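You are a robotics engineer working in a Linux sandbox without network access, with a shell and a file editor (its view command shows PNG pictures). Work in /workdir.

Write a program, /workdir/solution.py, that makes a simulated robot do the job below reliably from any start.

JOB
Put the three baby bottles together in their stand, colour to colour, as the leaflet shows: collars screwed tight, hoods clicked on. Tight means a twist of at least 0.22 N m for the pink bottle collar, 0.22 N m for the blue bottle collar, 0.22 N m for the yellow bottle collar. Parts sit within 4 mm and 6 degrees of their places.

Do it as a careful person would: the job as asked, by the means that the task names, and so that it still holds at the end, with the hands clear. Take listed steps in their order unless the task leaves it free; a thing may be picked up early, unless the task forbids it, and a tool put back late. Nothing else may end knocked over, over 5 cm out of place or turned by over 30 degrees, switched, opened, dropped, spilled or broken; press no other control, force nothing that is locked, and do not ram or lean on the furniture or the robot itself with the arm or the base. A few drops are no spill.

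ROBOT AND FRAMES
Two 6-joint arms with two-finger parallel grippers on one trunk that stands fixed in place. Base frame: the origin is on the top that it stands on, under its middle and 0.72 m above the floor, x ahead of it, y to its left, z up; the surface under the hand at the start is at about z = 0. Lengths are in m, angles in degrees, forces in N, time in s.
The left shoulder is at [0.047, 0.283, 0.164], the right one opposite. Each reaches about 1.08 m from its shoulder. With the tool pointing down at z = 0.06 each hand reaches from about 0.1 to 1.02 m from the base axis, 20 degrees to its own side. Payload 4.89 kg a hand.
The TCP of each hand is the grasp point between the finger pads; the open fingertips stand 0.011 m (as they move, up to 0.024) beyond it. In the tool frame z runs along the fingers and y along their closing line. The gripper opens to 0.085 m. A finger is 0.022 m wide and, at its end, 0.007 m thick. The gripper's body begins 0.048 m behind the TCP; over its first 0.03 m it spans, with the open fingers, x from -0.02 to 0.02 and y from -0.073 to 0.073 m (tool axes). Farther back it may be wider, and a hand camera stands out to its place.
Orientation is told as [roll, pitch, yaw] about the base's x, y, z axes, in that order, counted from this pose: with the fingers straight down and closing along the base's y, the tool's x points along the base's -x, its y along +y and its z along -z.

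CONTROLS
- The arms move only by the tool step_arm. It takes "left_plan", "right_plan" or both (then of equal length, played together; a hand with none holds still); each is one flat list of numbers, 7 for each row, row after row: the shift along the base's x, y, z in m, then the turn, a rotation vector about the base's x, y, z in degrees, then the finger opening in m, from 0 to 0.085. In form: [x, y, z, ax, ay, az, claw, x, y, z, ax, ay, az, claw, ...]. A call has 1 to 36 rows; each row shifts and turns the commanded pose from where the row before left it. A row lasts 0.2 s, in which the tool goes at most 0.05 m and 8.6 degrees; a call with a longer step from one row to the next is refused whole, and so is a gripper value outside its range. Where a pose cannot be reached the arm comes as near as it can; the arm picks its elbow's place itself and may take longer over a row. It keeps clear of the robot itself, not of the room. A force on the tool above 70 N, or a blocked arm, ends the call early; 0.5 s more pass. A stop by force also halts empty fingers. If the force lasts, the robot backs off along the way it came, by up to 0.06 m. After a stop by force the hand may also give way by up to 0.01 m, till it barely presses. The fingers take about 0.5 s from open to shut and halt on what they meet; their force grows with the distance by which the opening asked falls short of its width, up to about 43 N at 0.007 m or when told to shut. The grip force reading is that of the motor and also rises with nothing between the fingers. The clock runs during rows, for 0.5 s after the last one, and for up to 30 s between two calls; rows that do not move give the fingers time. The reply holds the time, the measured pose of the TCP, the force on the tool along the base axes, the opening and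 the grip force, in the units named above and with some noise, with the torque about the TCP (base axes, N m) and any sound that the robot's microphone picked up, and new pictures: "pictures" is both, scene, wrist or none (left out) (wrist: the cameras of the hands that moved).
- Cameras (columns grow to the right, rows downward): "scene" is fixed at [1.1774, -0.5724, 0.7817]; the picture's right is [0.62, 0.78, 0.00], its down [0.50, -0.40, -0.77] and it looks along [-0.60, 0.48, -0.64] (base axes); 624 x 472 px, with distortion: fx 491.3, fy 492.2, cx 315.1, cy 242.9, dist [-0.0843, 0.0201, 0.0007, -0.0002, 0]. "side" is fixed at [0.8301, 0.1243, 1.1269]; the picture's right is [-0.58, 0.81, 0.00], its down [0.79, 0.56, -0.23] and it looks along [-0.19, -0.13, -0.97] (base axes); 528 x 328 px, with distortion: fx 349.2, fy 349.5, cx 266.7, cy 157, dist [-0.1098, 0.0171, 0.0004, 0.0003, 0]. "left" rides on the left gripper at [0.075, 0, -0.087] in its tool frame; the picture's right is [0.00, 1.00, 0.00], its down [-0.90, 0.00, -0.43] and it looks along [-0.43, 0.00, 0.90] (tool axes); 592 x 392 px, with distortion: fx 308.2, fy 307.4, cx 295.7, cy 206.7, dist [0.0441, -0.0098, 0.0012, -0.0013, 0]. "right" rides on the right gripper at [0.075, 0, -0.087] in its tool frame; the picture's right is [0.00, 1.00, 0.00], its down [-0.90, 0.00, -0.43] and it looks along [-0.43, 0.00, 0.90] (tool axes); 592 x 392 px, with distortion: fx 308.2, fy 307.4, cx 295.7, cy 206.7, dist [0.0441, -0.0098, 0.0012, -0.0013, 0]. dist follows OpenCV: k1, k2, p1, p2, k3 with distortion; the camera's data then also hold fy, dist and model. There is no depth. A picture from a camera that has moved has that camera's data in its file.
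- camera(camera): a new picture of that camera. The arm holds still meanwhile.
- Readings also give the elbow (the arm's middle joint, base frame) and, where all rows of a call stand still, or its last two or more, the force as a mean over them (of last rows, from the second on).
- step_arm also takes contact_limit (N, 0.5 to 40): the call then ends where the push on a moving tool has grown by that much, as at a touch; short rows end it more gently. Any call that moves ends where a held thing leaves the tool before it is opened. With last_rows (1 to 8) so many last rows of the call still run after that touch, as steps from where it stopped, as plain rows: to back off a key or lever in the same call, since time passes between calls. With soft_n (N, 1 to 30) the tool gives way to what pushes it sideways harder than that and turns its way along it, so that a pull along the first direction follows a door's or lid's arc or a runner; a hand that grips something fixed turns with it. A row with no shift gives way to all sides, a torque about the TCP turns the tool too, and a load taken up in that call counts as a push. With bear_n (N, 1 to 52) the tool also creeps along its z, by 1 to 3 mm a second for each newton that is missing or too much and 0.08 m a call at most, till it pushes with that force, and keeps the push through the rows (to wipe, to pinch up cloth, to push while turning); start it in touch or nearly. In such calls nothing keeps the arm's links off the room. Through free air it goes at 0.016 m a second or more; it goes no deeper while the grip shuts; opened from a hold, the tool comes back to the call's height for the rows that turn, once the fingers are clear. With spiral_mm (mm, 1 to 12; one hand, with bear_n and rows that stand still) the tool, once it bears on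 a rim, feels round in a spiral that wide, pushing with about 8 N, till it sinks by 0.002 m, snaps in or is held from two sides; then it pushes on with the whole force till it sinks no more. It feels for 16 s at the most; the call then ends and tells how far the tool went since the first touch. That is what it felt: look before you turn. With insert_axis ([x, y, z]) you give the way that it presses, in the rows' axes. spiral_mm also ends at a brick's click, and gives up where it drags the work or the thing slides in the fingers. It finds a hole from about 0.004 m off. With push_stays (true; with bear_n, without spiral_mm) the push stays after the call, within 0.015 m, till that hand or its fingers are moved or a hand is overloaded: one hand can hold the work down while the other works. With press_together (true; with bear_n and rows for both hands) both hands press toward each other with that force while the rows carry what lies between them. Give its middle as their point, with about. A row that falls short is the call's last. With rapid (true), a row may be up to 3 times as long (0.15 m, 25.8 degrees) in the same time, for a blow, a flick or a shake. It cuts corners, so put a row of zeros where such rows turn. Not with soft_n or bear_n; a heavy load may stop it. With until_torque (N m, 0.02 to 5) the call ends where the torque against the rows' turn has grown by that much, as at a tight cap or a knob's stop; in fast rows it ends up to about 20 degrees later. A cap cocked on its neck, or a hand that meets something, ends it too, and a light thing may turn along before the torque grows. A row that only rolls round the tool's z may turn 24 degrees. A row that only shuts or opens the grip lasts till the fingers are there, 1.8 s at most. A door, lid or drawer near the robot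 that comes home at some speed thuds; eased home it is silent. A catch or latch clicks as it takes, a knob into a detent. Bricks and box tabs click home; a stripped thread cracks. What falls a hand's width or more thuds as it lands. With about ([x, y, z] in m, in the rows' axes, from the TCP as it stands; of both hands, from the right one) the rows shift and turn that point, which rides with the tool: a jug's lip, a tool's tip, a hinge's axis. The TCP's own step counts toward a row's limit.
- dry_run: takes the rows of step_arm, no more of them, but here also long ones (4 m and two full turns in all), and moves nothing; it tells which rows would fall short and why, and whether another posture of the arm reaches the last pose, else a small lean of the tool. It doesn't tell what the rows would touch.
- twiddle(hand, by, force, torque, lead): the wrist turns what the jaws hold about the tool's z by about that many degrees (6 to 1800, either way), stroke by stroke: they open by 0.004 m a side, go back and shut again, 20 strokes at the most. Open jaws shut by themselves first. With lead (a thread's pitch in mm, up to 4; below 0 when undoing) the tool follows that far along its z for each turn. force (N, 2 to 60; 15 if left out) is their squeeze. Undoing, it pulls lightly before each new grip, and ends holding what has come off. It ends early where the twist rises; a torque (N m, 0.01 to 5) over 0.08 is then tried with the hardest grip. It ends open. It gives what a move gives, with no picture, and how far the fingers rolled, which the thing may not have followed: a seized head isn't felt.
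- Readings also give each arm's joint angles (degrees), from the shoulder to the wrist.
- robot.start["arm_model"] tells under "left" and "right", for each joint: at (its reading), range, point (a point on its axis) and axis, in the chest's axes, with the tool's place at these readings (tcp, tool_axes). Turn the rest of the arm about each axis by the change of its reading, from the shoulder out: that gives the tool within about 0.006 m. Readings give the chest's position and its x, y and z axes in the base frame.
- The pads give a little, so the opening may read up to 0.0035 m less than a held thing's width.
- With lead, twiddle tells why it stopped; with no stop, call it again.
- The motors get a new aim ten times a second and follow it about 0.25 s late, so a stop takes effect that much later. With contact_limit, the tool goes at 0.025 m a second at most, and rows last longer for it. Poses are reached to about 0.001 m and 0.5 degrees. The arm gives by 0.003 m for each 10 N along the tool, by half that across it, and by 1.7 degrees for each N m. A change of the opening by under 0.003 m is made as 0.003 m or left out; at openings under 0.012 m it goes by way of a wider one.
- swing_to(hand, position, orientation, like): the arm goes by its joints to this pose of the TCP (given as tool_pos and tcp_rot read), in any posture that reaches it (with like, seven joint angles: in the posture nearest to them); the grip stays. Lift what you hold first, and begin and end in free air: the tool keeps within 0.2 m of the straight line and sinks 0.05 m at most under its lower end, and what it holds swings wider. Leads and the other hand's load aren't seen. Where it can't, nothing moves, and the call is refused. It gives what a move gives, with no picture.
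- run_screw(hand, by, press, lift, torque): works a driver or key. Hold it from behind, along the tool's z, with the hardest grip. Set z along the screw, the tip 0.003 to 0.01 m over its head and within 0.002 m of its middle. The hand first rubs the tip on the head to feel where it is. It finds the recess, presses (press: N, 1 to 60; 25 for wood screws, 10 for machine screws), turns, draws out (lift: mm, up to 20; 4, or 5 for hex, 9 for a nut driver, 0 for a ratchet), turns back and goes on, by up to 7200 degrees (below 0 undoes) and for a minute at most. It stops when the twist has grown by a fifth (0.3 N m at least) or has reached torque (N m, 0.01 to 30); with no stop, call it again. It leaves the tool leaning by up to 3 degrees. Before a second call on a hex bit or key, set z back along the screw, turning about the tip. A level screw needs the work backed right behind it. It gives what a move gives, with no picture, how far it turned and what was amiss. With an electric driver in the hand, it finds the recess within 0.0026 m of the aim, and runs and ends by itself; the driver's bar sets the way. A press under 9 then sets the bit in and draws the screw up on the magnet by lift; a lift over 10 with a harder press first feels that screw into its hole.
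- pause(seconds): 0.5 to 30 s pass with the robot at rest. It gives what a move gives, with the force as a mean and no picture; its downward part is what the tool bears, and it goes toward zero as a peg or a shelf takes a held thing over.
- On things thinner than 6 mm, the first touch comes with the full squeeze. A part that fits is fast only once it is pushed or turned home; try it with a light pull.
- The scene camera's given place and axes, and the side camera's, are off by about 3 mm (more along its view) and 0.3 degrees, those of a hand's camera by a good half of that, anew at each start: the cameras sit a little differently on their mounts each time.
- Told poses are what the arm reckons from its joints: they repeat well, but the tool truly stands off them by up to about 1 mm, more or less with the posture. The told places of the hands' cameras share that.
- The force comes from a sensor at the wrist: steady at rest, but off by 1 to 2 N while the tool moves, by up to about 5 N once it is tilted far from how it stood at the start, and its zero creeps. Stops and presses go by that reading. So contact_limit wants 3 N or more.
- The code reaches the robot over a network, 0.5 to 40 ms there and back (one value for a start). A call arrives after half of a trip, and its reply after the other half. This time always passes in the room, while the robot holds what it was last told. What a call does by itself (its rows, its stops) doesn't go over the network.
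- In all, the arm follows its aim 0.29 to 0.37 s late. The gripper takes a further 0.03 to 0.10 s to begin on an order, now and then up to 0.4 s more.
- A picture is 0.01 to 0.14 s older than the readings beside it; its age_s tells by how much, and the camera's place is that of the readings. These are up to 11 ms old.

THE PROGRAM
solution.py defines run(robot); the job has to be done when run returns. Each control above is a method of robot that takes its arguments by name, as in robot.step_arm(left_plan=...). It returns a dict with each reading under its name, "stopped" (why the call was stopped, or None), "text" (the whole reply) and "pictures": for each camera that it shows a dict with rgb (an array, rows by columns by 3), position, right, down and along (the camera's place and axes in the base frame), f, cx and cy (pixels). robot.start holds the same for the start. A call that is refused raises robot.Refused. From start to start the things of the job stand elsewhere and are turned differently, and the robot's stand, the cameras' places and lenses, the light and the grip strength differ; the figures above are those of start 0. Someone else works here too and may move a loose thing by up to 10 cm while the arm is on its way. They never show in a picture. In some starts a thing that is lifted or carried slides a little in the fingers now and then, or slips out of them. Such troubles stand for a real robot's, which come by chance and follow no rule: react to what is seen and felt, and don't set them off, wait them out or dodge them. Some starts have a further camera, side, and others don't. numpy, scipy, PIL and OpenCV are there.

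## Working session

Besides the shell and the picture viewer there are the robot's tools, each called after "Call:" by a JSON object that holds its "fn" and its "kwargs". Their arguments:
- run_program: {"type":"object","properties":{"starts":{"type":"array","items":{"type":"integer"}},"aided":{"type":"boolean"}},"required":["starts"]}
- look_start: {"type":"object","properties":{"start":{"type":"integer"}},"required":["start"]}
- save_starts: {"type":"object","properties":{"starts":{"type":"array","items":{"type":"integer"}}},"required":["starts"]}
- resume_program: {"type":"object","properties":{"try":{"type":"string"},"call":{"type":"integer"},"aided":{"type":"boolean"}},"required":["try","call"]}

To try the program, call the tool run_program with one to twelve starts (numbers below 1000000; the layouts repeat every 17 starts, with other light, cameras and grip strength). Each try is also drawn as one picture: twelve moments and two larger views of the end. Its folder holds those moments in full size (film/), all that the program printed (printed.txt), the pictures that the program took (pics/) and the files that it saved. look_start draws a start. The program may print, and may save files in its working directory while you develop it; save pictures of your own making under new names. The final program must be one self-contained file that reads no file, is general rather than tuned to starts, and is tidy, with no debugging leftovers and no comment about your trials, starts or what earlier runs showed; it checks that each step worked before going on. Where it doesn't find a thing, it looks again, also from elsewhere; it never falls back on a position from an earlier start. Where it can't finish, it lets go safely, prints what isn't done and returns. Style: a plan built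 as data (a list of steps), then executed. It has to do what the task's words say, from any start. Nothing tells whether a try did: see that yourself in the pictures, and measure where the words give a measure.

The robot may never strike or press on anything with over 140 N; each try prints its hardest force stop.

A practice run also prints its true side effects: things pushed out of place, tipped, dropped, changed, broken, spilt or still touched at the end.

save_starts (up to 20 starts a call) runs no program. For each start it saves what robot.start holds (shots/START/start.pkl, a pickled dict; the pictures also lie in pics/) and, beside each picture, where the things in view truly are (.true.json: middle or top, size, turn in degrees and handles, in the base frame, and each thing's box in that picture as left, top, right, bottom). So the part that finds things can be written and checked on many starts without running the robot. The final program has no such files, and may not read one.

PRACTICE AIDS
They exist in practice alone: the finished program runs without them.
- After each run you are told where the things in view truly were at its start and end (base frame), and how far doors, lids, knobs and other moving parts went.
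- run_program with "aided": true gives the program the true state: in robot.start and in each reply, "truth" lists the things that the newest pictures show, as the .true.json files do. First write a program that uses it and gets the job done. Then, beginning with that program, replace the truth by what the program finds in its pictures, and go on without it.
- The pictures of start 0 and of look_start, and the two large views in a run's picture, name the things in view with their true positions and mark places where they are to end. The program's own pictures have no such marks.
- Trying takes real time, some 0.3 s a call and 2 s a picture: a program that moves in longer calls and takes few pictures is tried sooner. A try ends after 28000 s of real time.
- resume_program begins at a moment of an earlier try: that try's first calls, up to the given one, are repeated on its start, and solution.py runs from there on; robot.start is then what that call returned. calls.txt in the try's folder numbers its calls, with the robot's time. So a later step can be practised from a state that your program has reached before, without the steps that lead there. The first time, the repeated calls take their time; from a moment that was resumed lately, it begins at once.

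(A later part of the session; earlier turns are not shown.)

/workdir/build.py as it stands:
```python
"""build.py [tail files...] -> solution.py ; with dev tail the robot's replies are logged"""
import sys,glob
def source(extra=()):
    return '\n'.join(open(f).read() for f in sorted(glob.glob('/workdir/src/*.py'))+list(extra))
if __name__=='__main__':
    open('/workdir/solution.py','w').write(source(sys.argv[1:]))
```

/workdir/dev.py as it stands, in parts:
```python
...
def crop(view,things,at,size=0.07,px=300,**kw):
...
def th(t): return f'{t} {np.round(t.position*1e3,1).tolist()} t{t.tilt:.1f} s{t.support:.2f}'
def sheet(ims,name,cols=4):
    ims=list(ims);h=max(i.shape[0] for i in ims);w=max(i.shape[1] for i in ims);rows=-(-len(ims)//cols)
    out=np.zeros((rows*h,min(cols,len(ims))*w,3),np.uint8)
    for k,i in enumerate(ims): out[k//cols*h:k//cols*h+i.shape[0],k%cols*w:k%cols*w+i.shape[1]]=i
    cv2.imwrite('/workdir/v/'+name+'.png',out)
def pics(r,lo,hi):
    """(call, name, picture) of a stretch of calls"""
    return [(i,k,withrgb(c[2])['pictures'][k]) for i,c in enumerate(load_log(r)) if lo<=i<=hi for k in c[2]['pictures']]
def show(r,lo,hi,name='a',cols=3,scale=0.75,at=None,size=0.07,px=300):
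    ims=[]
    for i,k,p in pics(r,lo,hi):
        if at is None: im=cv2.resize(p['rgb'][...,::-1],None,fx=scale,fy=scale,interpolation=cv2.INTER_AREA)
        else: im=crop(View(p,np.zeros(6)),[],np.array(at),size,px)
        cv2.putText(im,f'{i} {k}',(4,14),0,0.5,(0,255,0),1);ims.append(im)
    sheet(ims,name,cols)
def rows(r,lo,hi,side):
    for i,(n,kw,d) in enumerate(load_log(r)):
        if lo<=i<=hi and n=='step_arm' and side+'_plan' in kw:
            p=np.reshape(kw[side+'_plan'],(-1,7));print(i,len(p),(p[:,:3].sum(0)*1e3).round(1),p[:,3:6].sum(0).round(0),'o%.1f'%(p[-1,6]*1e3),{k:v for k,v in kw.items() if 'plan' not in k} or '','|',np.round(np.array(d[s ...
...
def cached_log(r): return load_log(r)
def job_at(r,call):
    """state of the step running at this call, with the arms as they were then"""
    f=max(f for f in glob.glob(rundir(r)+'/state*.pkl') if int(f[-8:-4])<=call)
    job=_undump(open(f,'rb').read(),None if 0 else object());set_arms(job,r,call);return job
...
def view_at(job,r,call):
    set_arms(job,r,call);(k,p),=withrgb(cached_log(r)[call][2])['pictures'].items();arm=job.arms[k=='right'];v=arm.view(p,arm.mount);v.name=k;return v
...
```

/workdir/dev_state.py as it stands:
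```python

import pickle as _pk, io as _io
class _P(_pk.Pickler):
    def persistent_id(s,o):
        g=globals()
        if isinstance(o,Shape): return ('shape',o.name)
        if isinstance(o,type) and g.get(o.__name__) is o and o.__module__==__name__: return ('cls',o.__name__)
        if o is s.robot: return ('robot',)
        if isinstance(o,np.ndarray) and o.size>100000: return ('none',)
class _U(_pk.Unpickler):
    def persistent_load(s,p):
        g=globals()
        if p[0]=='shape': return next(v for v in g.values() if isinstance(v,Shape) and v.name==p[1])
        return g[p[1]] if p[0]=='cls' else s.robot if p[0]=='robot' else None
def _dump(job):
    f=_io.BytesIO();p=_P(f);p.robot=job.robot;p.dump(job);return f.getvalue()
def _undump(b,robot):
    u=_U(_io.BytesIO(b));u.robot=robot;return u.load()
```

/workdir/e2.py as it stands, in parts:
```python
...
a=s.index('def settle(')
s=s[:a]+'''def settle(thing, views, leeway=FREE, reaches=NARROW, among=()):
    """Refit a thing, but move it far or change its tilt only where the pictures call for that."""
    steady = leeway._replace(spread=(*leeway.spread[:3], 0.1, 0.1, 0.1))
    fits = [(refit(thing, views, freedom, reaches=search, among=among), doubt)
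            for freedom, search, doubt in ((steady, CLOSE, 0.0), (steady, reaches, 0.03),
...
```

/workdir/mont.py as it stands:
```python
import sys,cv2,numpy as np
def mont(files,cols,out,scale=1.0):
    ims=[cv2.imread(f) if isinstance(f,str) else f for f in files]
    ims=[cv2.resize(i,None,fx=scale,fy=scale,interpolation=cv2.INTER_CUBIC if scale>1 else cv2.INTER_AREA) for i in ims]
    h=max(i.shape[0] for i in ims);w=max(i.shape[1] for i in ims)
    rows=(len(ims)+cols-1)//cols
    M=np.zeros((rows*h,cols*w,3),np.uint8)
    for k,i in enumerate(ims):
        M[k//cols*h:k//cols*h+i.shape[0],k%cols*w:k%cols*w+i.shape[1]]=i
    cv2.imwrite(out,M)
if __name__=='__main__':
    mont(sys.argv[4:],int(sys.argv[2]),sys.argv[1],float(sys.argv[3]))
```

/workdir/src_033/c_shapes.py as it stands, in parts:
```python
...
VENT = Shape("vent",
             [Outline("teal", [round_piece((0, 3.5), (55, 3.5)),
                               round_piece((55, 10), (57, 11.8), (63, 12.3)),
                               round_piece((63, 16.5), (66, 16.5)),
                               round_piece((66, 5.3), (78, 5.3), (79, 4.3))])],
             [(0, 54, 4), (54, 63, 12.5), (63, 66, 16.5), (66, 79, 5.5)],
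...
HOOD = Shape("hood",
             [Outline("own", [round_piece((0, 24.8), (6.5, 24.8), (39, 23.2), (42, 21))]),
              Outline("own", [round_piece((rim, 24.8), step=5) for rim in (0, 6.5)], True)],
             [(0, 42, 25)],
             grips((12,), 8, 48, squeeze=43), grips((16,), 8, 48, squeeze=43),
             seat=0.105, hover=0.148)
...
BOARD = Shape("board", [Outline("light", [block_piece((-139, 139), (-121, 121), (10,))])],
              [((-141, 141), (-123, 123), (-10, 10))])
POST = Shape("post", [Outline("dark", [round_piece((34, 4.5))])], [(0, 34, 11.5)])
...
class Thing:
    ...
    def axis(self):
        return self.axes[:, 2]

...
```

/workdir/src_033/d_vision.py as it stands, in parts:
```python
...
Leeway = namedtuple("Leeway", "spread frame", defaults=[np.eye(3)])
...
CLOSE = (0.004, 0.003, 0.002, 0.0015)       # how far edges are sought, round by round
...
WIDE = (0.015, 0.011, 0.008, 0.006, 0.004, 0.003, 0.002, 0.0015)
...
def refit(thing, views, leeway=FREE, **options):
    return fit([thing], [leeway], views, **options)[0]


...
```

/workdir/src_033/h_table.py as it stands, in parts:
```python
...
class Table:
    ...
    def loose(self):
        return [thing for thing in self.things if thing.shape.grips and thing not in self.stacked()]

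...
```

View /workdir/v/a.png

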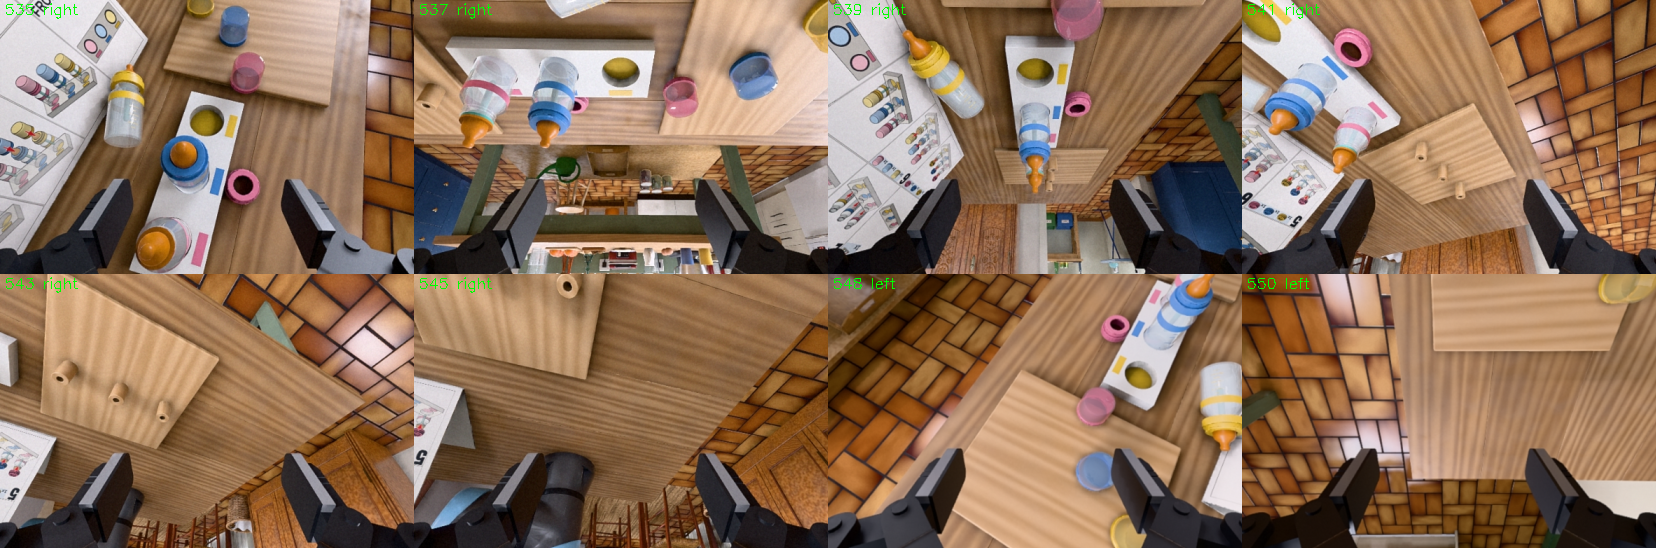

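```bash
cd /workdir && sed -n '95,235p' runs/033_start114/trace.txt | grep -v '^      fit' | sed 's/leaflet.*post \[[^;]*;//' | cut -c1-260
```

```text
[123] > put vent blue
[123] > inspect vent right
    = vent [564.2, -206.3, 13.6] t78.5 s0.81
[127] > grasp vent
    = ('right', 0.0109, 'slant', 60, 'h67 cost4.6', 'vent [564.1, -206.4, 13.3] t78.5 s0.81')
[133] !! put the right hand was stopped: stopped in row 5 (right hand): the held thing left the tool; the commanded pose is now the measured one
[133] > recover vent blue
[133] > let_go
[138] > check_stack blue vent
    = (['blue bottle'], [])
[144] > survey
    =  pink bottle [467.0, -105.8, 5.1] t0.1 s0.77; yellow bottle [468.6, 65.5, 5.0] t0.0 s0.66; vent [467.3, -105.6, 39.0] t0.0 s0.80; blue bottle [468.6, -20.9, 5.0] t0.0 s0.78; blue collar [536.3, 405.1, 5.5] t13.0 s0.82; pink collar [626.2, 334.8, 11.1] t2
[157] > put vent yellow
[157] > inspect vent right
    = vent [562.5, -210.4, 14.2] t78.8 s0.83
[162] > grasp vent
    = ('right', 0.0109, 'slant', 70, 'h67 cost6.0', 'vent [562.2, -210.3, 13.8] t78.8 s0.82')
[169] > align right yellow
[173] > lower right vent
    = True 0.6
[179] > put vent blue
[180] > inspect vent
    = vent [415.4, -174.5, 3.4] t77.8 s0.76
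[185] > push_free vent
[185] > push vent right
    = [0.04 0.   0.  ]
[191] > inspect vent
    = vent [417.4, -170.2, 3.7] t78.6 s0.76
[200] !! put there is no room for the hands
[200] > recover vent blue
[200] > let_go
[202] > check_stack blue vent
    = (['blue bottle'], [])
[208] > put vent blue
[209] > inspect vent
    = vent [417.3, -170.2, 4.7] t79.5 s0.74
[214] > push_free vent
[214] > push vent right
    = [0.04 0.   0.  ]
[220] > inspect vent
    = vent [416.9, -163.8, 3.4] t77.9 s0.76
[229] !! put there is no room for the hands
[229] > recover vent blue
[229] > let_go
[231] > check_stack blue vent
    = (['blue bottle'], [])
[237] > put vent blue
[238] > inspect vent
    = vent [416.7, -163.9, 4.0] t78.2 s0.75
[243] > push_free vent
[243] > push vent right
    = [0.04 0.   0.  ]
[249] > inspect vent
    = vent [413.0, -158.7, 3.7] t77.8 s0.76
[258] !! put there is no room for the hands
[258] > recover vent blue
[258] > let_go
[260] > check_stack blue vent
    = (['blue bottle'], [])
[266] > put vent blue
[267] > inspect vent
    = vent [413.0, -158.6, 3.4] t77.8 s0.75
[272] > push_free vent
[272] > push vent right
    = [0.04 0.   0.  ]
[278] > inspect vent
    = vent [453.3, -151.5, 3.4] t77.4 s0.76
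[282] > grasp vent
    = ('right', 0.0109, 'slant', 70, 'h67 cost5.0', 'vent [453.5, -150.8, 1.7] t77.4 s0.77')
[289] > align right blue
```

```bash
cd /workdir && sed -n '134,150p' runs/033_start105/trace.txt | cut -c1-200; python3 -c "
from dev import *
r='033_start105'
rows(r,160,170,'right')
for c in (163,165,166,168):
    print(c,[ (np.round(np.array(t['centre'])*1e3).tolist(),t['tilt']) for t in cached_log(r)[c][2].get('truth',[]) if 'vent' in t['name']])
j=job_at(r,165);a=j.arms[1];print(a.axes.round(2),[th(t) for t in j.things if t.shape in (POST,BOARD)])
show(r,157,170,cols=3,scale=0.9)
"
```

```text
      fit deliver 2 vent [478.4, -25.5, 39.7] t0.6 s0.83 d[0.5, 0.5, 0.7]
      fit deliver 2 vent [478.7, -25.1, 39.7] t1.0 s0.83 d[0.6, 0.6, 0.7]
[156] > put vent yellow
[156] > inspect vent right
    = vent [555.4, -392.1, 16.9] t90.3 s0.79
[161] > grasp vent
      fit approach 1 vent [554.6, -392.6, 14.8] t87.2 s0.73 d[-0.7, -0.5, 0.1]
      fit approach 3 vent [555.3, -391.8, 16.4] t90.3 s0.77 d[-0.1, 0.2, -0.5]
      fit approach 3 vent [555.3, -391.8, 16.5] t90.3 s0.77 d[-0.1, 0.2, -0.4]
      fit approach 3 vent [555.3, -391.8, 16.3] t90.1 s0.78 d[-0.1, 0.2, -0.5]
      fit approach 3 vent [555.3, -391.8, 16.4] t90.3 s0.78 d[-0.1, 0.2, -0.4]
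[166] !! grasp the fingers did not shut on the vent as they should
[166] !! put the fingers did not shut on the vent as they should
[166] > recover vent yellow
[166] > let_go
[171] > inspect vent
    = vent [555.9, -390.7, 17.3] t90.8 s0.76
160 13 [46.1 12.3 -0.9] [ -2.   7. -90.] o85.0  | [ 555.6 -399.1  158.7] F [-0.2  0.6 -0.4] T [-0.12 -0.02  0.01] w85.1 0.0  
162 24 [-17.2 -29.7 -60.5] [ 35.  15. 181.] o25.0  | [ 538.7 -428.3   98.6] F [ 0.1  0.  -0.3] T [0.   0.01 0.  ] w25.7 0.2  
164 2 [ -0.3  -0.2 -18.8] [-0.  0.  0.] o25.0  | [ 538.  -429.3   80.1] F [0.6 0.  0. ] T [0.   0.08 0.  ] w25.7 0.0  
165 11 [  0.5   1.  -42.3] [-0.  0.  0.] o25.0 {'contact_limit': 6} | [ 538.3 -428.    38.1] F [ 0.2  0.2 -0.3] T [-0.04  0.06  0.  ] w25.7 0.1  
166 2 [0. 0. 0.] [0. 0. 0.] o0.0  | [ 540.  -428.6   42.8] F [-0.5  0.6  4. ] T [-0.09  0.04  0.  ] w0.0 31.4 stopped in row 1 (right hand): the force on the tool passed  
168 2 [0. 0. 0.] [0. 0. 0.] o0.0  | [ 540.3 -428.7   42.8] F [-0.8  0.8  4.5] T [-0.11  0.01  0.  ] w0.0 32.6  
169 2 [0. 0. 0.] [0. 0. 0.] o25.0  | [ 540.3 -428.7   43.1] F [ 0.2  0.1 -0.3] T [-0.03  0.03  0.  ] w24.8 0.1  
170 5 [-0.2  0.1 60. ] [0. 0. 0.] o25.0  | [ 540.1 -428.4  100.5] F [ 0.2 -0.2 -0.7] T [ 0.01  0.04 -0.02] w24.8 0.1  
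163 [([538.0, -426.0, 15.0], 88), ([442.0, 50.0, 79.0], 0), ([478.0, -26.0, 79.0], 0)]
165 [([538.0, -426.0, 15.0], 88), ([442.0, 50.0, 79.0], 0), ([478.0, -26.0, 79.0], 0)]
166 [([541.0, -426.0, 15.0], 88), ([442.0, 50.0, 79.0], 0), ([478.0, -26.0, 79.0], 0)]
168 [([541.0, -426.0, 15.0], 88), ([442.0, 50.0, 79.0], 0), ([478.0, -26.0, 79.0], 0)]
[[-0.42 -0.91 -0.  ]
 [-0.91  0.42  0.  ]
 [ 0.    0.01 -1.  ]] ['board [494.8, -314.9, -0.0] t0.1 s0.74', 'board [509.3, 264.9, -0.2] t0.1 s0.67', 'post [504.0, -234.0, 10.0] t0.0 s1.23', 'post [500.0, -318.0, 10.0] t0.0 s1.17', 'post [496.0, -398.0, 10.0] t0.0 s0.99']
```

View /workdir/v/a.png

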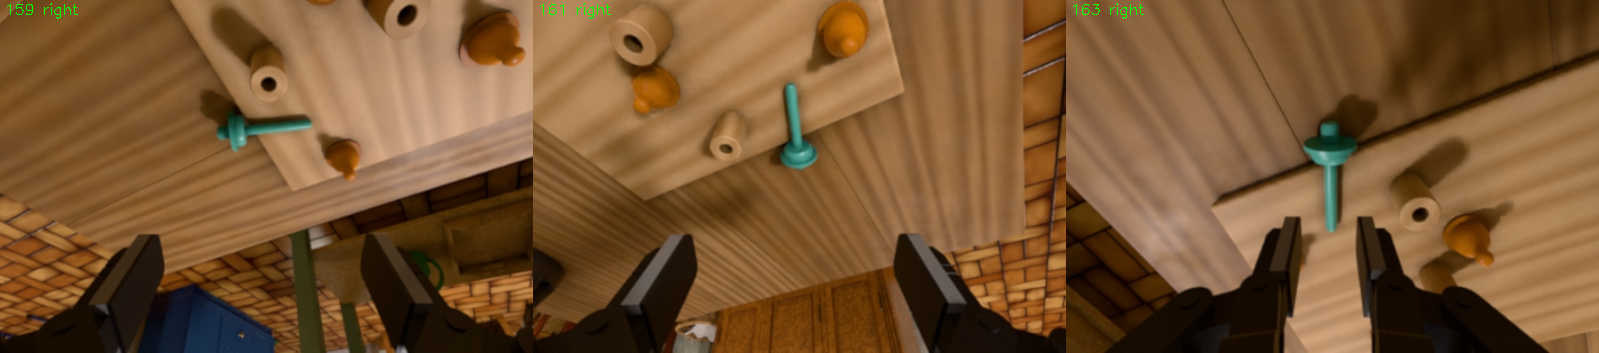

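```bash
cd /workdir && python3 -c "
from dev import *
r='033_start114'
rows(r,185,191,'right');rows(r,214,220,'right');rows(r,272,278,'right')
for c in (184,186,187,188,189,190,195,215,216,217,218,273,274,275,276,282):
    print(c,[ (np.round(np.array(t['centre'])*1e3).tolist(),t['tilt'],t['yaw']) for t in cached_log(r)[c][2].get('truth',[]) if 'vent' in t['name'] and t['centre'][2]<.05])
j=job_at(r,187);a=j.arms[1];print(a.axes.round(2),[(th(t),t.axis.round(2)) for t in j.loose() if t.shape is VENT])
ims=[p['rgb'][...,::-1] for a,b in ((180,185),(191,196),(278,282)) for i,k,p in pics(r,a,b)]
sheet(ims[:6],'a',3)
"
```

```text
185 21 [-160.5 -143.9  300.9] [ -33.   -1. -157.] o85.0  | [ 322.8 -329.6  455.9] F [-0.4  0.5 -0.4] T [-0.08 -0.06 -0.01] w85.3 0.1  
186 2 [0. 0. 0.] [0. 0. 0.] o0.0  | [ 322.9 -329.9  456.2] F [-0.8 -0.2 -0.8] T [ 0.02 -0.11 -0.01] w0.0 37.0  
187 13 [ 129.1  160.3 -409.9] [14. 18. 84.] o0.0  | [ 452.  -169.3   46.4] F [-0.6 -1.  -0.9] T [ 0.15 -0.04 -0.05] w0.0 37.3  
188 13 [48.  0.  0.] [0. 0. 0.] o0.0 {'contact_limit': 15} | [ 491.1 -169.8   49.7] F [ 1.  -0.7  5.5] T [ 0.25  0.05 -0.06] w0.0 36.1 stopped in row 12 (right hand): the force on the tool change 
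189 3 [-20.   0.   0.] [0. 0. 0.] o0.0  | [ 470.3 -169.7   47.4] F [-0.8 -1.8  2.2] T [ 0.2   0.1  -0.05] w0.0 36.7  
190 5 [20.6 -0.2 56.3] [0. 0. 0.] o0.0  | [ 490.2 -170.2  102.6] F [-1.5 -0.3 -2.7] T [ 0.05 -0.1  -0.05] w0.0 37.0  
191 12 [-167.7 -159.8  353. ] [-15. -18. -84.] o0.0  | [ 322.4 -329.8  455.6] F [-0.7  0.1 -0.6] T [ 0.01 -0.11  0.  ] w0.0 37.4  
214 16 [-142.9 -129.4  301. ] [ -23.   15. -113.] o85.0  | [ 322.  -329.8  456.4] F [-0.6  0.7  0. ] T [-0.07 -0.09 -0.01] w85.3 0.1  
215 2 [0. 0. 0.] [0. 0. 0.] o0.0  | [ 322.3 -329.8  456.2] F [-0.8  0.7 -0.4] T [-0.07 -0.11 -0.01] w0.0 37.2  
216 13 [ 132.7  162.3 -409.9] [14. 18. 84.] o0.0  | [ 454.5 -167.6   46.9] F [-0.6 -0.7 -1. ] T [ 0.13 -0.01 -0.04] w0.0 37.8  
217 13 [49.  0.  0.] [0. 0. 0.] o0.0 {'contact_limit': 15} | [ 499.6 -167.8   49.8] F [-1.4  0.2  0.1] T [ 0.05 -0.02 -0.02] w0.0 36.9 stopped in row 13 (right hand): the force on the tool change 
218 3 [-20.   0.   0.] [0. 0. 0.] o0.0  | [ 479.5 -167.4   49.5] F [-0.9 -0.9 -1.3] T [ 0.18 -0.04 -0.06] w0.0 37.3  
219 4 [21.1 -0.2 56.2] [0. 0. 0.] o0.0  | [ 500.7 -167.8  105.4] F [-1.4 -1.1 -1.6] T [ 0.18 -0.11 -0.09] w0.0 36.7  
220 12 [-178.2 -162.2  350.2] [-15. -18. -84.] o0.0  | [ 322.1 -329.7  455.3] F [-1.  -0.2 -0.3] T [ 0.04 -0.13  0.01] w0.0 36.9  
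272 18 [-146.3 -138.5  299.8] [ -27.   10. -128.] o85.0  | [ 322.  -330.5  455.3] F [-1.3 -0.5 -0.1] T [ 0.11 -0.2   0.01] w85.3 0.0  
273 2 [0. 0. 0.] [0. 0. 0.] o0.0  | [ 322.2 -330.5  455.1] F [-1.4 -0.5  0.1] T [ 0.12 -0.21  0.  ] w0.0 34.8  
274 22 [ 123.5  164.  -408.8] [ 18. -28. 157.] o0.0  | [ 445.6 -166.4   46.6] F [-1.1 -0.5  0.2] T [ 0.07 -0.11 -0.07] w0.0 34.5  
275 13 [48.  0.  0.] [0. 0. 0.] o0.0 {'contact_limit': 15} | [ 494.2 -166.1   46.7] F [-1.3 -0.3  0.2] T [ 0.05 -0.14 -0.09] w0.0 35.5  
276 3 [-20.   0.   0.] [0. 0. 0.] o0.0  | [ 474.3 -165.8   46.6] F [-1.  -0.9 -0.1] T [ 0.15 -0.1  -0.07] w0.0 34.7  
277 4 [  0.  -20.6  56.3] [0. 0. 0.] o0.0  | [ 474.2 -186.7  102.7] F [-1.3 -0.4  0.6] T [ 0.03 -0.13 -0.11] w0.0 34.7  
278 21 [-151.7 -143.3  352.9] [ -18.   28. -157.] o0.0  | [ 321.1 -330.3  455.2] F [-1.4 -0.6 -0.2] T [ 0.12 -0.2  -0.01] w0.0 34.2  
184 [([452.0, -169.0, 11.0], 79, -46.0)]
186 [([452.0, -169.0, 11.0], 79, -46.0)]
187 [([452.0, -169.0, 11.0], 79, -46.0)]
188 [([473.0, -166.0, 29.0], 128, -151.0)]
189 [([457.0, -166.0, 15.0], 87, -77.0)]
190 [([455.0, -167.0, 11.0], 79, -50.0)]
195 [([455.0, -167.0, 11.0], 79, -50.0)]
215 [([455.0, -167.0, 11.0], 79, -50.0)]
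216 [([455.0, -167.0, 11.0], 79, -50.0)]
217 [([479.0, -166.0, 31.0], 137, -160.0)]
218 [([463.0, -165.0, 22.0], 105, -133.0)]
273 [([450.0, -162.0, 11.0], 79, -59.0)]
274 [([450.0, -162.0, 11.0], 79, -59.0)]
275 [([489.0, -162.0, 11.0], 79, -72.0)]
276 [([489.0, -162.0, 11.0], 79, -72.0)]
282 [([489.0, -162.0, 11.0], 79, -72.0)]
[[-0.25 -0.91 -0.35]
 [-0.97  0.26  0.  ]
 [ 0.09  0.33 -0.94]] [('vent [415.6, -173.8, 3.4] t77.9 s0.77', array([0.97, 0.11, 0.21]))]
```

View /workdir/v/a.png

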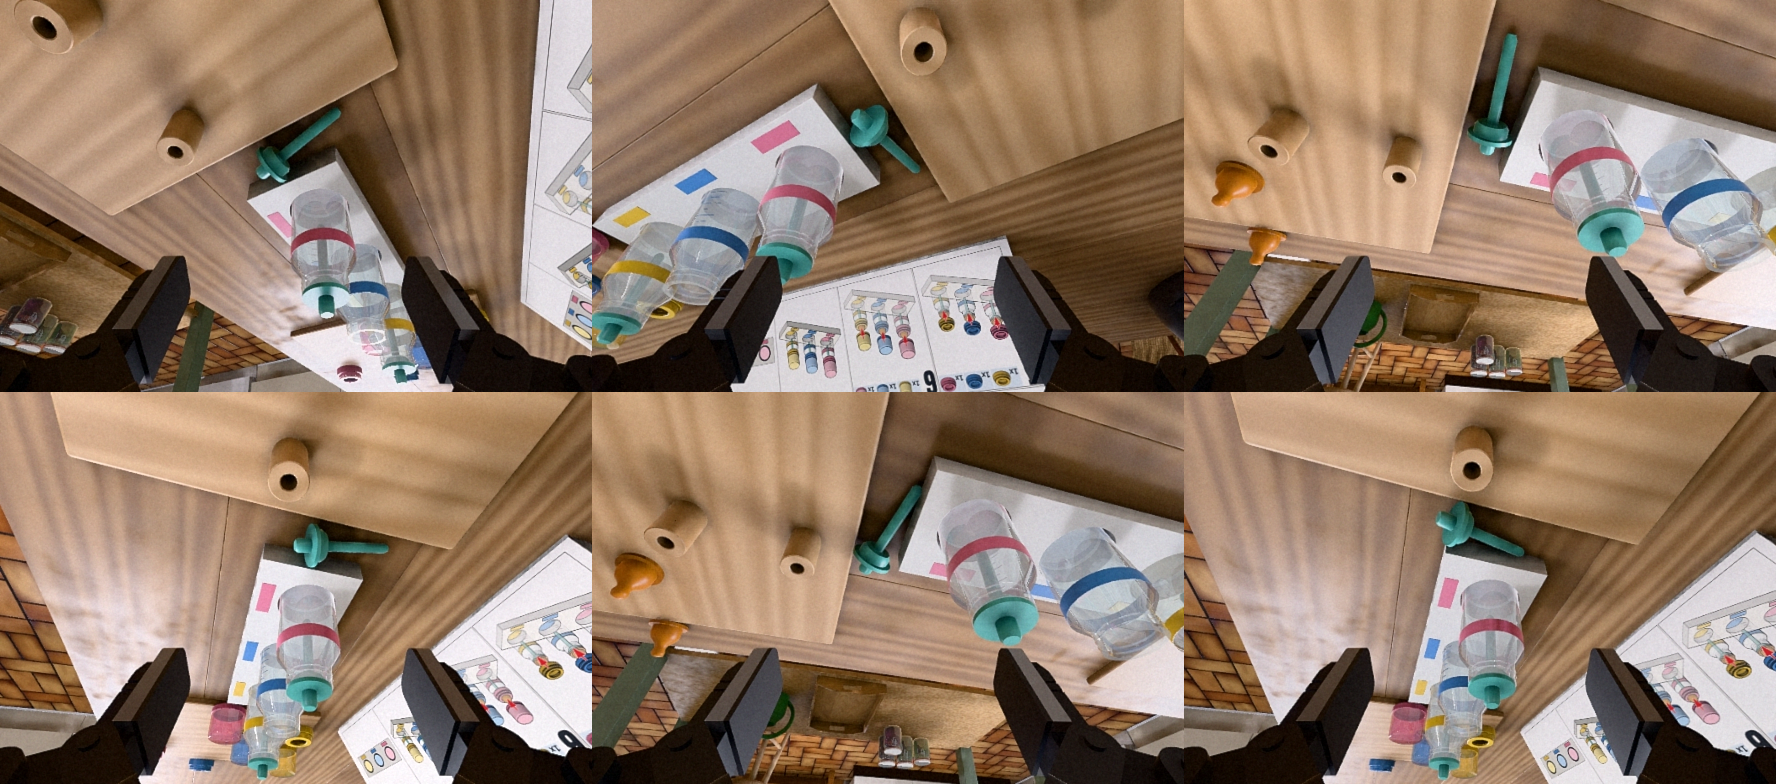

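```bash
cd /workdir && f(){ sed -n "$2,$3p" runs/033_start$1/trace.txt | cut -c1-170 | awk '!/^      fit/ || !s[$2 $4 $5]++'; echo; }; f 107 126 158; f 118 80 110; f 118 285 318; f 105 462 492; f 115 392 404
```

```text
    = vent [386.6, -353.1, 14.6] t79.3 s0.86
[148] > grasp vent
      fit approach 1 vent [387.4, -353.1, 16.3] t78.1 s0.83 d[0.8, 0.2, 2.5]
      fit approach 3 vent [386.7, -353.1, 14.2] t79.3 s0.87 d[0.0, 0.0, -0.3]
    = ('right', 0.0108, 'slant', 70, 'h67 cost4.3', 'vent [386.7, -353.1, 14.2] t79.3 s0.87')
[155] > align right yellow
      fit refit_load 1 vent [443.6, 55.1, 129.5] t0.2 s0.79 d[-0.3, 0.8, -0.2]
      fit refit_load 1 vent [443.9, 55.1, 129.5] t0.5 s0.80 d[-0.3, 1.0, -0.2]
      fit follow_stand 1 stand [438.1, -29.8, 0.0] t0.1 s0.00 d[0.0, 0.0, 0.0]
      fit refit_stacked 1 yellow bottle [444.4, 54.6, 5.0] t0.0 s0.72 d[0.6, -0.5, 0.0]
[158] > lower right vent
    = True 0.5
      fit follow_stand 1 stand [439.2, -31.5, -0.0] t0.1 s0.40 d[1.1, -1.7, -0.0]
      fit deliver 1 vent [449.1, 43.1, 39.8] t0.0 s0.74 d[3.4, -9.8, 0.8]
      fit deliver 1 vent [449.0, 43.4, 39.8] t0.0 s0.74 d[3.3, -9.5, 0.8]
      fit deliver 1 vent [448.3, 44.7, 39.7] t0.7 s0.75 d[2.9, -8.6, 0.7]
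[162] !! put the vent does not sit right
[162] > recover vent yellow
[162] > let_go
[166] > check_stack yellow vent
      fit follow_stand 3 stand [438.5, -29.8, 0.0] t0.0 s0.60 d[-0.7, 1.7, 0.0]
      fit check_stack 3 vent [445.0, 54.7, 39.6] t0.0 s0.79 d[0.2, 0.1, 0.6]
      fit check_stack 3 vent [446.1, 56.0, 39.7] t1.6 s0.80 d[0.6, 0.6, 0.7]
      fit check_stack 3 vent [446.3, 56.0, 39.7] t1.7 s0.79 d[0.7, 0.6, 0.7]
    = (['yellow bottle', 'vent'], [])
[172] > put vent yellow

      fit approach 1 vent [443.1, -79.3, 2.4] t68.8 s0.81 d[0.8, -0.8, -0.8]
      fit approach 3 vent [442.2, -78.9, 2.9] t69.4 s0.84 d[0.3, -0.5, -0.7]
      fit approach 3 vent [442.5, -78.7, 3.2] t69.6 s0.83 d[0.4, -0.4, -0.5]
      fit approach 3 vent [442.4, -78.7, 3.2] t69.7 s0.83 d[0.4, -0.4, -0.6]
    = ('right', 0.0105, 'slant', 15, 'h67 cost4.7', 'vent [442.2, -78.9, 2.9] t69.4 s0.84')
[115] > align right pink
      fit refit_load 2 vent [414.0, -5.0, 127.0] t0.2 s0.78 d[0.5, 0.8, -2.2]
      fit refit_load 2 vent [413.7, -5.4, 126.9] t0.7 s0.78 d[0.4, 0.6, -2.2]
      fit follow_stand 2 stand [428.7, 78.1, -0.0] t0.1 s0.62 d[0.4, -0.2, -0.0]
      fit refit_stacked 2 pink bottle [413.1, -6.0, 4.9] t0.1 s0.60 d[-0.3, 0.1, 0.0]
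[119] > lower right vent
    = True 1.4
      fit follow_stand 2 stand [429.0, 82.6, 0.0] t0.1 s0.40 d[0.3, 4.5, 0.0]
      fit deliver 2 vent [413.5, -5.8, 40.0] t0.0 s0.86 d[0.1, -4.3, 1.0]
      fit deliver 2 vent [414.1, -5.8, 40.0] t0.5 s0.86 d[0.3, -4.3, 1.0]
      fit deliver 2 vent [413.9, -5.6, 40.0] t0.4 s0.86 d[0.2, -4.2, 1.0]
[124] !! put the vent does not sit right
[124] > recover vent pink
[124] > let_go
[128] > check_stack pink vent
      fit check_stack 3 vent [413.7, -5.8, 40.2] t0.0 s0.68 d[0.3, 0.3, 1.2]
      fit check_stack 3 vent [414.2, -5.2, 40.2] t0.7 s0.70 d[0.4, 0.5, 1.1]
      fit check_stack 3 vent [414.0, -5.1, 40.2] t0.7 s0.69 d[0.4, 0.5, 1.2]
    = (['pink bottle', 'vent'], [])
[134] > put vent blue

    = pink collar [426.3, 463.5, 11.5] t1.4 s0.85
[326] > grasp pink collar
      fit approach 1 pink collar [426.7, 462.9, 12.0] t0.8 s0.87 d[0.4, -0.5, 0.5]
    = ('left', 0.048, 'slant', 15, 'h2 cost1.5', 'pink collar [426.5, 463.0, 11.8] t0.0 s0.87')
[333] > align left pink
      fit refit_load 2 pink collar [412.6, -4.3, 162.3] t0.4 s0.87 d[0.1, 0.6, -0.6]
      fit follow_stand 2 stand [428.7, 81.3, -0.1] t0.1 s0.64 d[0.7, 3.2, -0.1]
      fit refit_stacked 2 teat [413.6, -4.3, 106.0] t0.0 s0.61 d[0.1, -2.3, -0.0]
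[337] > lower left pink collar
    = True 1.3
      fit follow_stand 2 stand [428.6, 82.6, -0.2] t0.1 s0.68 d[0.0, 1.2, -0.2]
      fit deliver 2 pink collar [415.4, -7.2, 98.4] t0.0 s0.87 d[1.9, -5.0, 0.9]
[343] !! put the pink collar does not sit right
[343] > recover collar pink
[343] > let_go
[349] > check_stack pink collar
      fit follow_stand 3 stand [428.5, 78.0, 0.0] t0.1 s0.74 d[-0.2, -4.6, 0.0]
      fit check_stack 3 pink collar [414.7, -6.8, 97.8] t0.0 s0.73 d[1.2, -0.0, 0.3]
    = (['pink bottle', 'vent', 'teat', 'pink collar'], [])
[355] > put collar blue
[355] > inspect blue collar left

    = blue hood [433.5, 308.6, 10.3] t0.8 s0.65
[545] > grasp blue hood
      fit approach 1 blue hood [434.0, 308.4, 5.5] t5.4 s0.65 d[0.7, -2.3, -5.0]
    = ('left', 0.0469, 'slant', 0, 'h12 cost1.4', 'blue hood [433.5, 308.7, 8.7] t0.0 s0.63')
[552] > align left blue
      fit refit_load 2 blue hood [478.1, -25.3, 164.4] t0.2 s0.56 d[0.0, -0.3, 0.9]
      fit follow_stand 2 stand [472.6, -28.6, 0.0] t0.1 s0.53 d[0.1, -0.1, 0.0]
      fit refit_stacked 2 blue closed bottle [477.8, -25.4, 5.0] t0.2 s0.53 d[-0.0, -0.2, 0.0]
[556] > lower left blue hood
    = True -0.1
      fit deliver 2 blue hood [477.9, -25.7, 103.8] t0.0 s0.55 d[0.1, -0.3, -1.2]
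[561] !! put the blue hood does not sit right
[561] > recover hood blue
[561] > let_go
[565] > check_stack blue hood
      fit follow_stand 3 stand [472.9, -29.3, 0.1] t0.1 s0.74 d[0.3, -0.6, 0.1]
      fit check_stack 3 blue hood [477.9, -25.3, 104.2] t0.0 s0.58 d[-0.2, 0.8, -0.8]

[482] > put hood yellow
[482] > inspect yellow hood right
    = yellow hood [691.9, 345.3, 13.4] t7.9 s0.54
[486] > grasp yellow hood
      fit approach 1 yellow hood [694.2, 346.3, 3.3] t9.8 s0.62 d[5.1, 5.8, -10.3]
[490] !! grasp the fingers met something on their way to the yellow hood
[490] !! put the fingers met something on their way to the yellow hood
[490] > recover hood yellow
[490] > let_go
```

```bash
cd /workdir && sed -n '392,420p' runs/033_start115/trace.txt | cut -c1-170; python3 -c "
from dev import *
r='033_start115'
rows(r,486,492,'right');rows(r,486,492,'left')
j=job_at(r,484)
cs=[i for i,c in enumerate(cached_log(r)) if 482<i<=489 and c[2]['pictures']]
vs=[view_at(j,r,c) for c in cs]
print([(t['centre'],t['tilt']) for t in cached_log(r)[488][2]['truth'] if 'yellow bottle hood' in t['name']])
tr=Thing(HOOD,'yellow',np.array([.688,.343,.0102]),np.eye(3))
f=refit(tr,vs[:2],reaches=WIDE);print(th(f),th(refit(tr,vs[:2],Leeway((.001,.001,.0003,.1,.1,.1)),reaches=CLOSE)))
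sheet([crop(v,[tr,f],tr.centre,0.05,500) for v in vs],'a',3)
"
```

```text
[482] > put hood yellow
[482] > inspect yellow hood right
    = yellow hood [691.9, 345.3, 13.4] t7.9 s0.54
[486] > grasp yellow hood
      fit approach 1 yellow hood [694.2, 346.3, 3.3] t9.8 s0.62 d[5.1, 5.8, -10.3]
      fit approach 3 yellow hood [688.8, 342.7, 15.4] t0.0 s0.50 d[-0.4, -1.4, 2.2]
      fit approach 3 yellow hood [689.2, 342.6, 15.0] t0.0 s0.50 d[0.0, -1.4, 1.8]
      fit approach 3 yellow hood [688.8, 342.7, 15.6] t0.4 s0.50 d[-0.5, -1.5, 2.3]
      fit approach 3 yellow hood [692.5, 344.9, 12.9] t11.6 s0.49 d[0.1, -2.0, -0.7]
[490] !! grasp the fingers met something on their way to the yellow hood
[490] !! put the fingers met something on their way to the yellow hood
[490] > recover hood yellow
[490] > let_go
[495] > inspect yellow hood
    = yellow hood [689.1, 343.2, 11.3] t3.0 s0.51
[499] > check_stack yellow hood
      fit follow_stand 3 stand [391.8, 75.1, -0.1] t0.2 s0.77 d[0.0, -0.1, -0.1]
      fit check_stack 3 yellow hood [447.5, 141.3, 106.3] t0.0 s0.16 d[0.5, 0.9, 1.3]
      fit check_stack 3 yellow hood [448.0, 141.1, 109.1] t0.0 s0.13 d[1.0, 0.7, 4.1]
      fit check_stack 3 yellow hood [446.4, 141.5, 108.0] t8.2 s0.18 d[1.6, -0.9, 2.8]
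      fit check_stack 3 yellow hood [442.4, 139.6, 108.1] t10.6 s0.17 d[-1.7, -3.3, 2.7]
      fit check_stack 3 yellow closed bottle [447.4, 140.6, 5.6] t0.0 s0.44 d[0.4, 0.2, 0.5]
      fit check_stack 3 yellow closed bottle [447.4, 140.6, 5.6] t0.0 s0.44 d[0.4, 0.2, 0.5]
      fit check_stack 3 yellow closed bottle [447.0, 141.5, 5.5] t0.6 s0.45 d[0.4, 0.4, 0.5]
      fit check_stack 3 yellow closed bottle [447.1, 141.6, 5.5] t0.7 s0.44 d[0.4, 0.5, 0.5]
    = (['yellow closed bottle'], [])
[505] > put hood yellow
[505] > inspect yellow hood right
    = yellow hood [692.1, 344.4, 14.0] t9.3 s0.53
487 8 [ 50.7 -16.5 -57. ] [-7. 12. 49.] o66.0  | [669.3 326.1 104.1] F [-1.1 -0.5  0. ] T [ 0.01 -0.14 -0.05] w66.0 0.1  
489 2 [ 11.2   6.5 -12.7] [-4.  7.  0.] o66.0  | [679.8 331.9  90.9] F [-0.9 -0.7 -0.1] T [ 0.05 -0.12 -0.04] w66.0 0.1  
490 11 [  7.6   9.1 -40. ] [ 0. -0.  0.] o66.0 {'contact_limit': 6} | [681.7 333.9  76.2] F [-1.  -1.2  0.4] T [ 0.11 -0.13 -0.01] w66.0 0.0  
492 2 [0. 0. 0.] [0. 0. 0.] o66.0  | [681.6 333.9  76.1] F [-1.  -1.2 -0.1] T [ 0.12 -0.13 -0.01] w66.0 0.1  
491 2 [0. 0. 0.] [0. 0. 0.] o85.0  | [338.3 177.1 498.2] F [-0.9  0.6  0.8] T [-0.11 -0.12 -0.02] w85.3 0.1  
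[([0.688, 0.343, 0.031], 0)]
yellow hood [691.9, 345.2, 5.8] t7.4 s0.55 yellow hood [687.6, 342.3, 10.1] t0.0 s0.56
```

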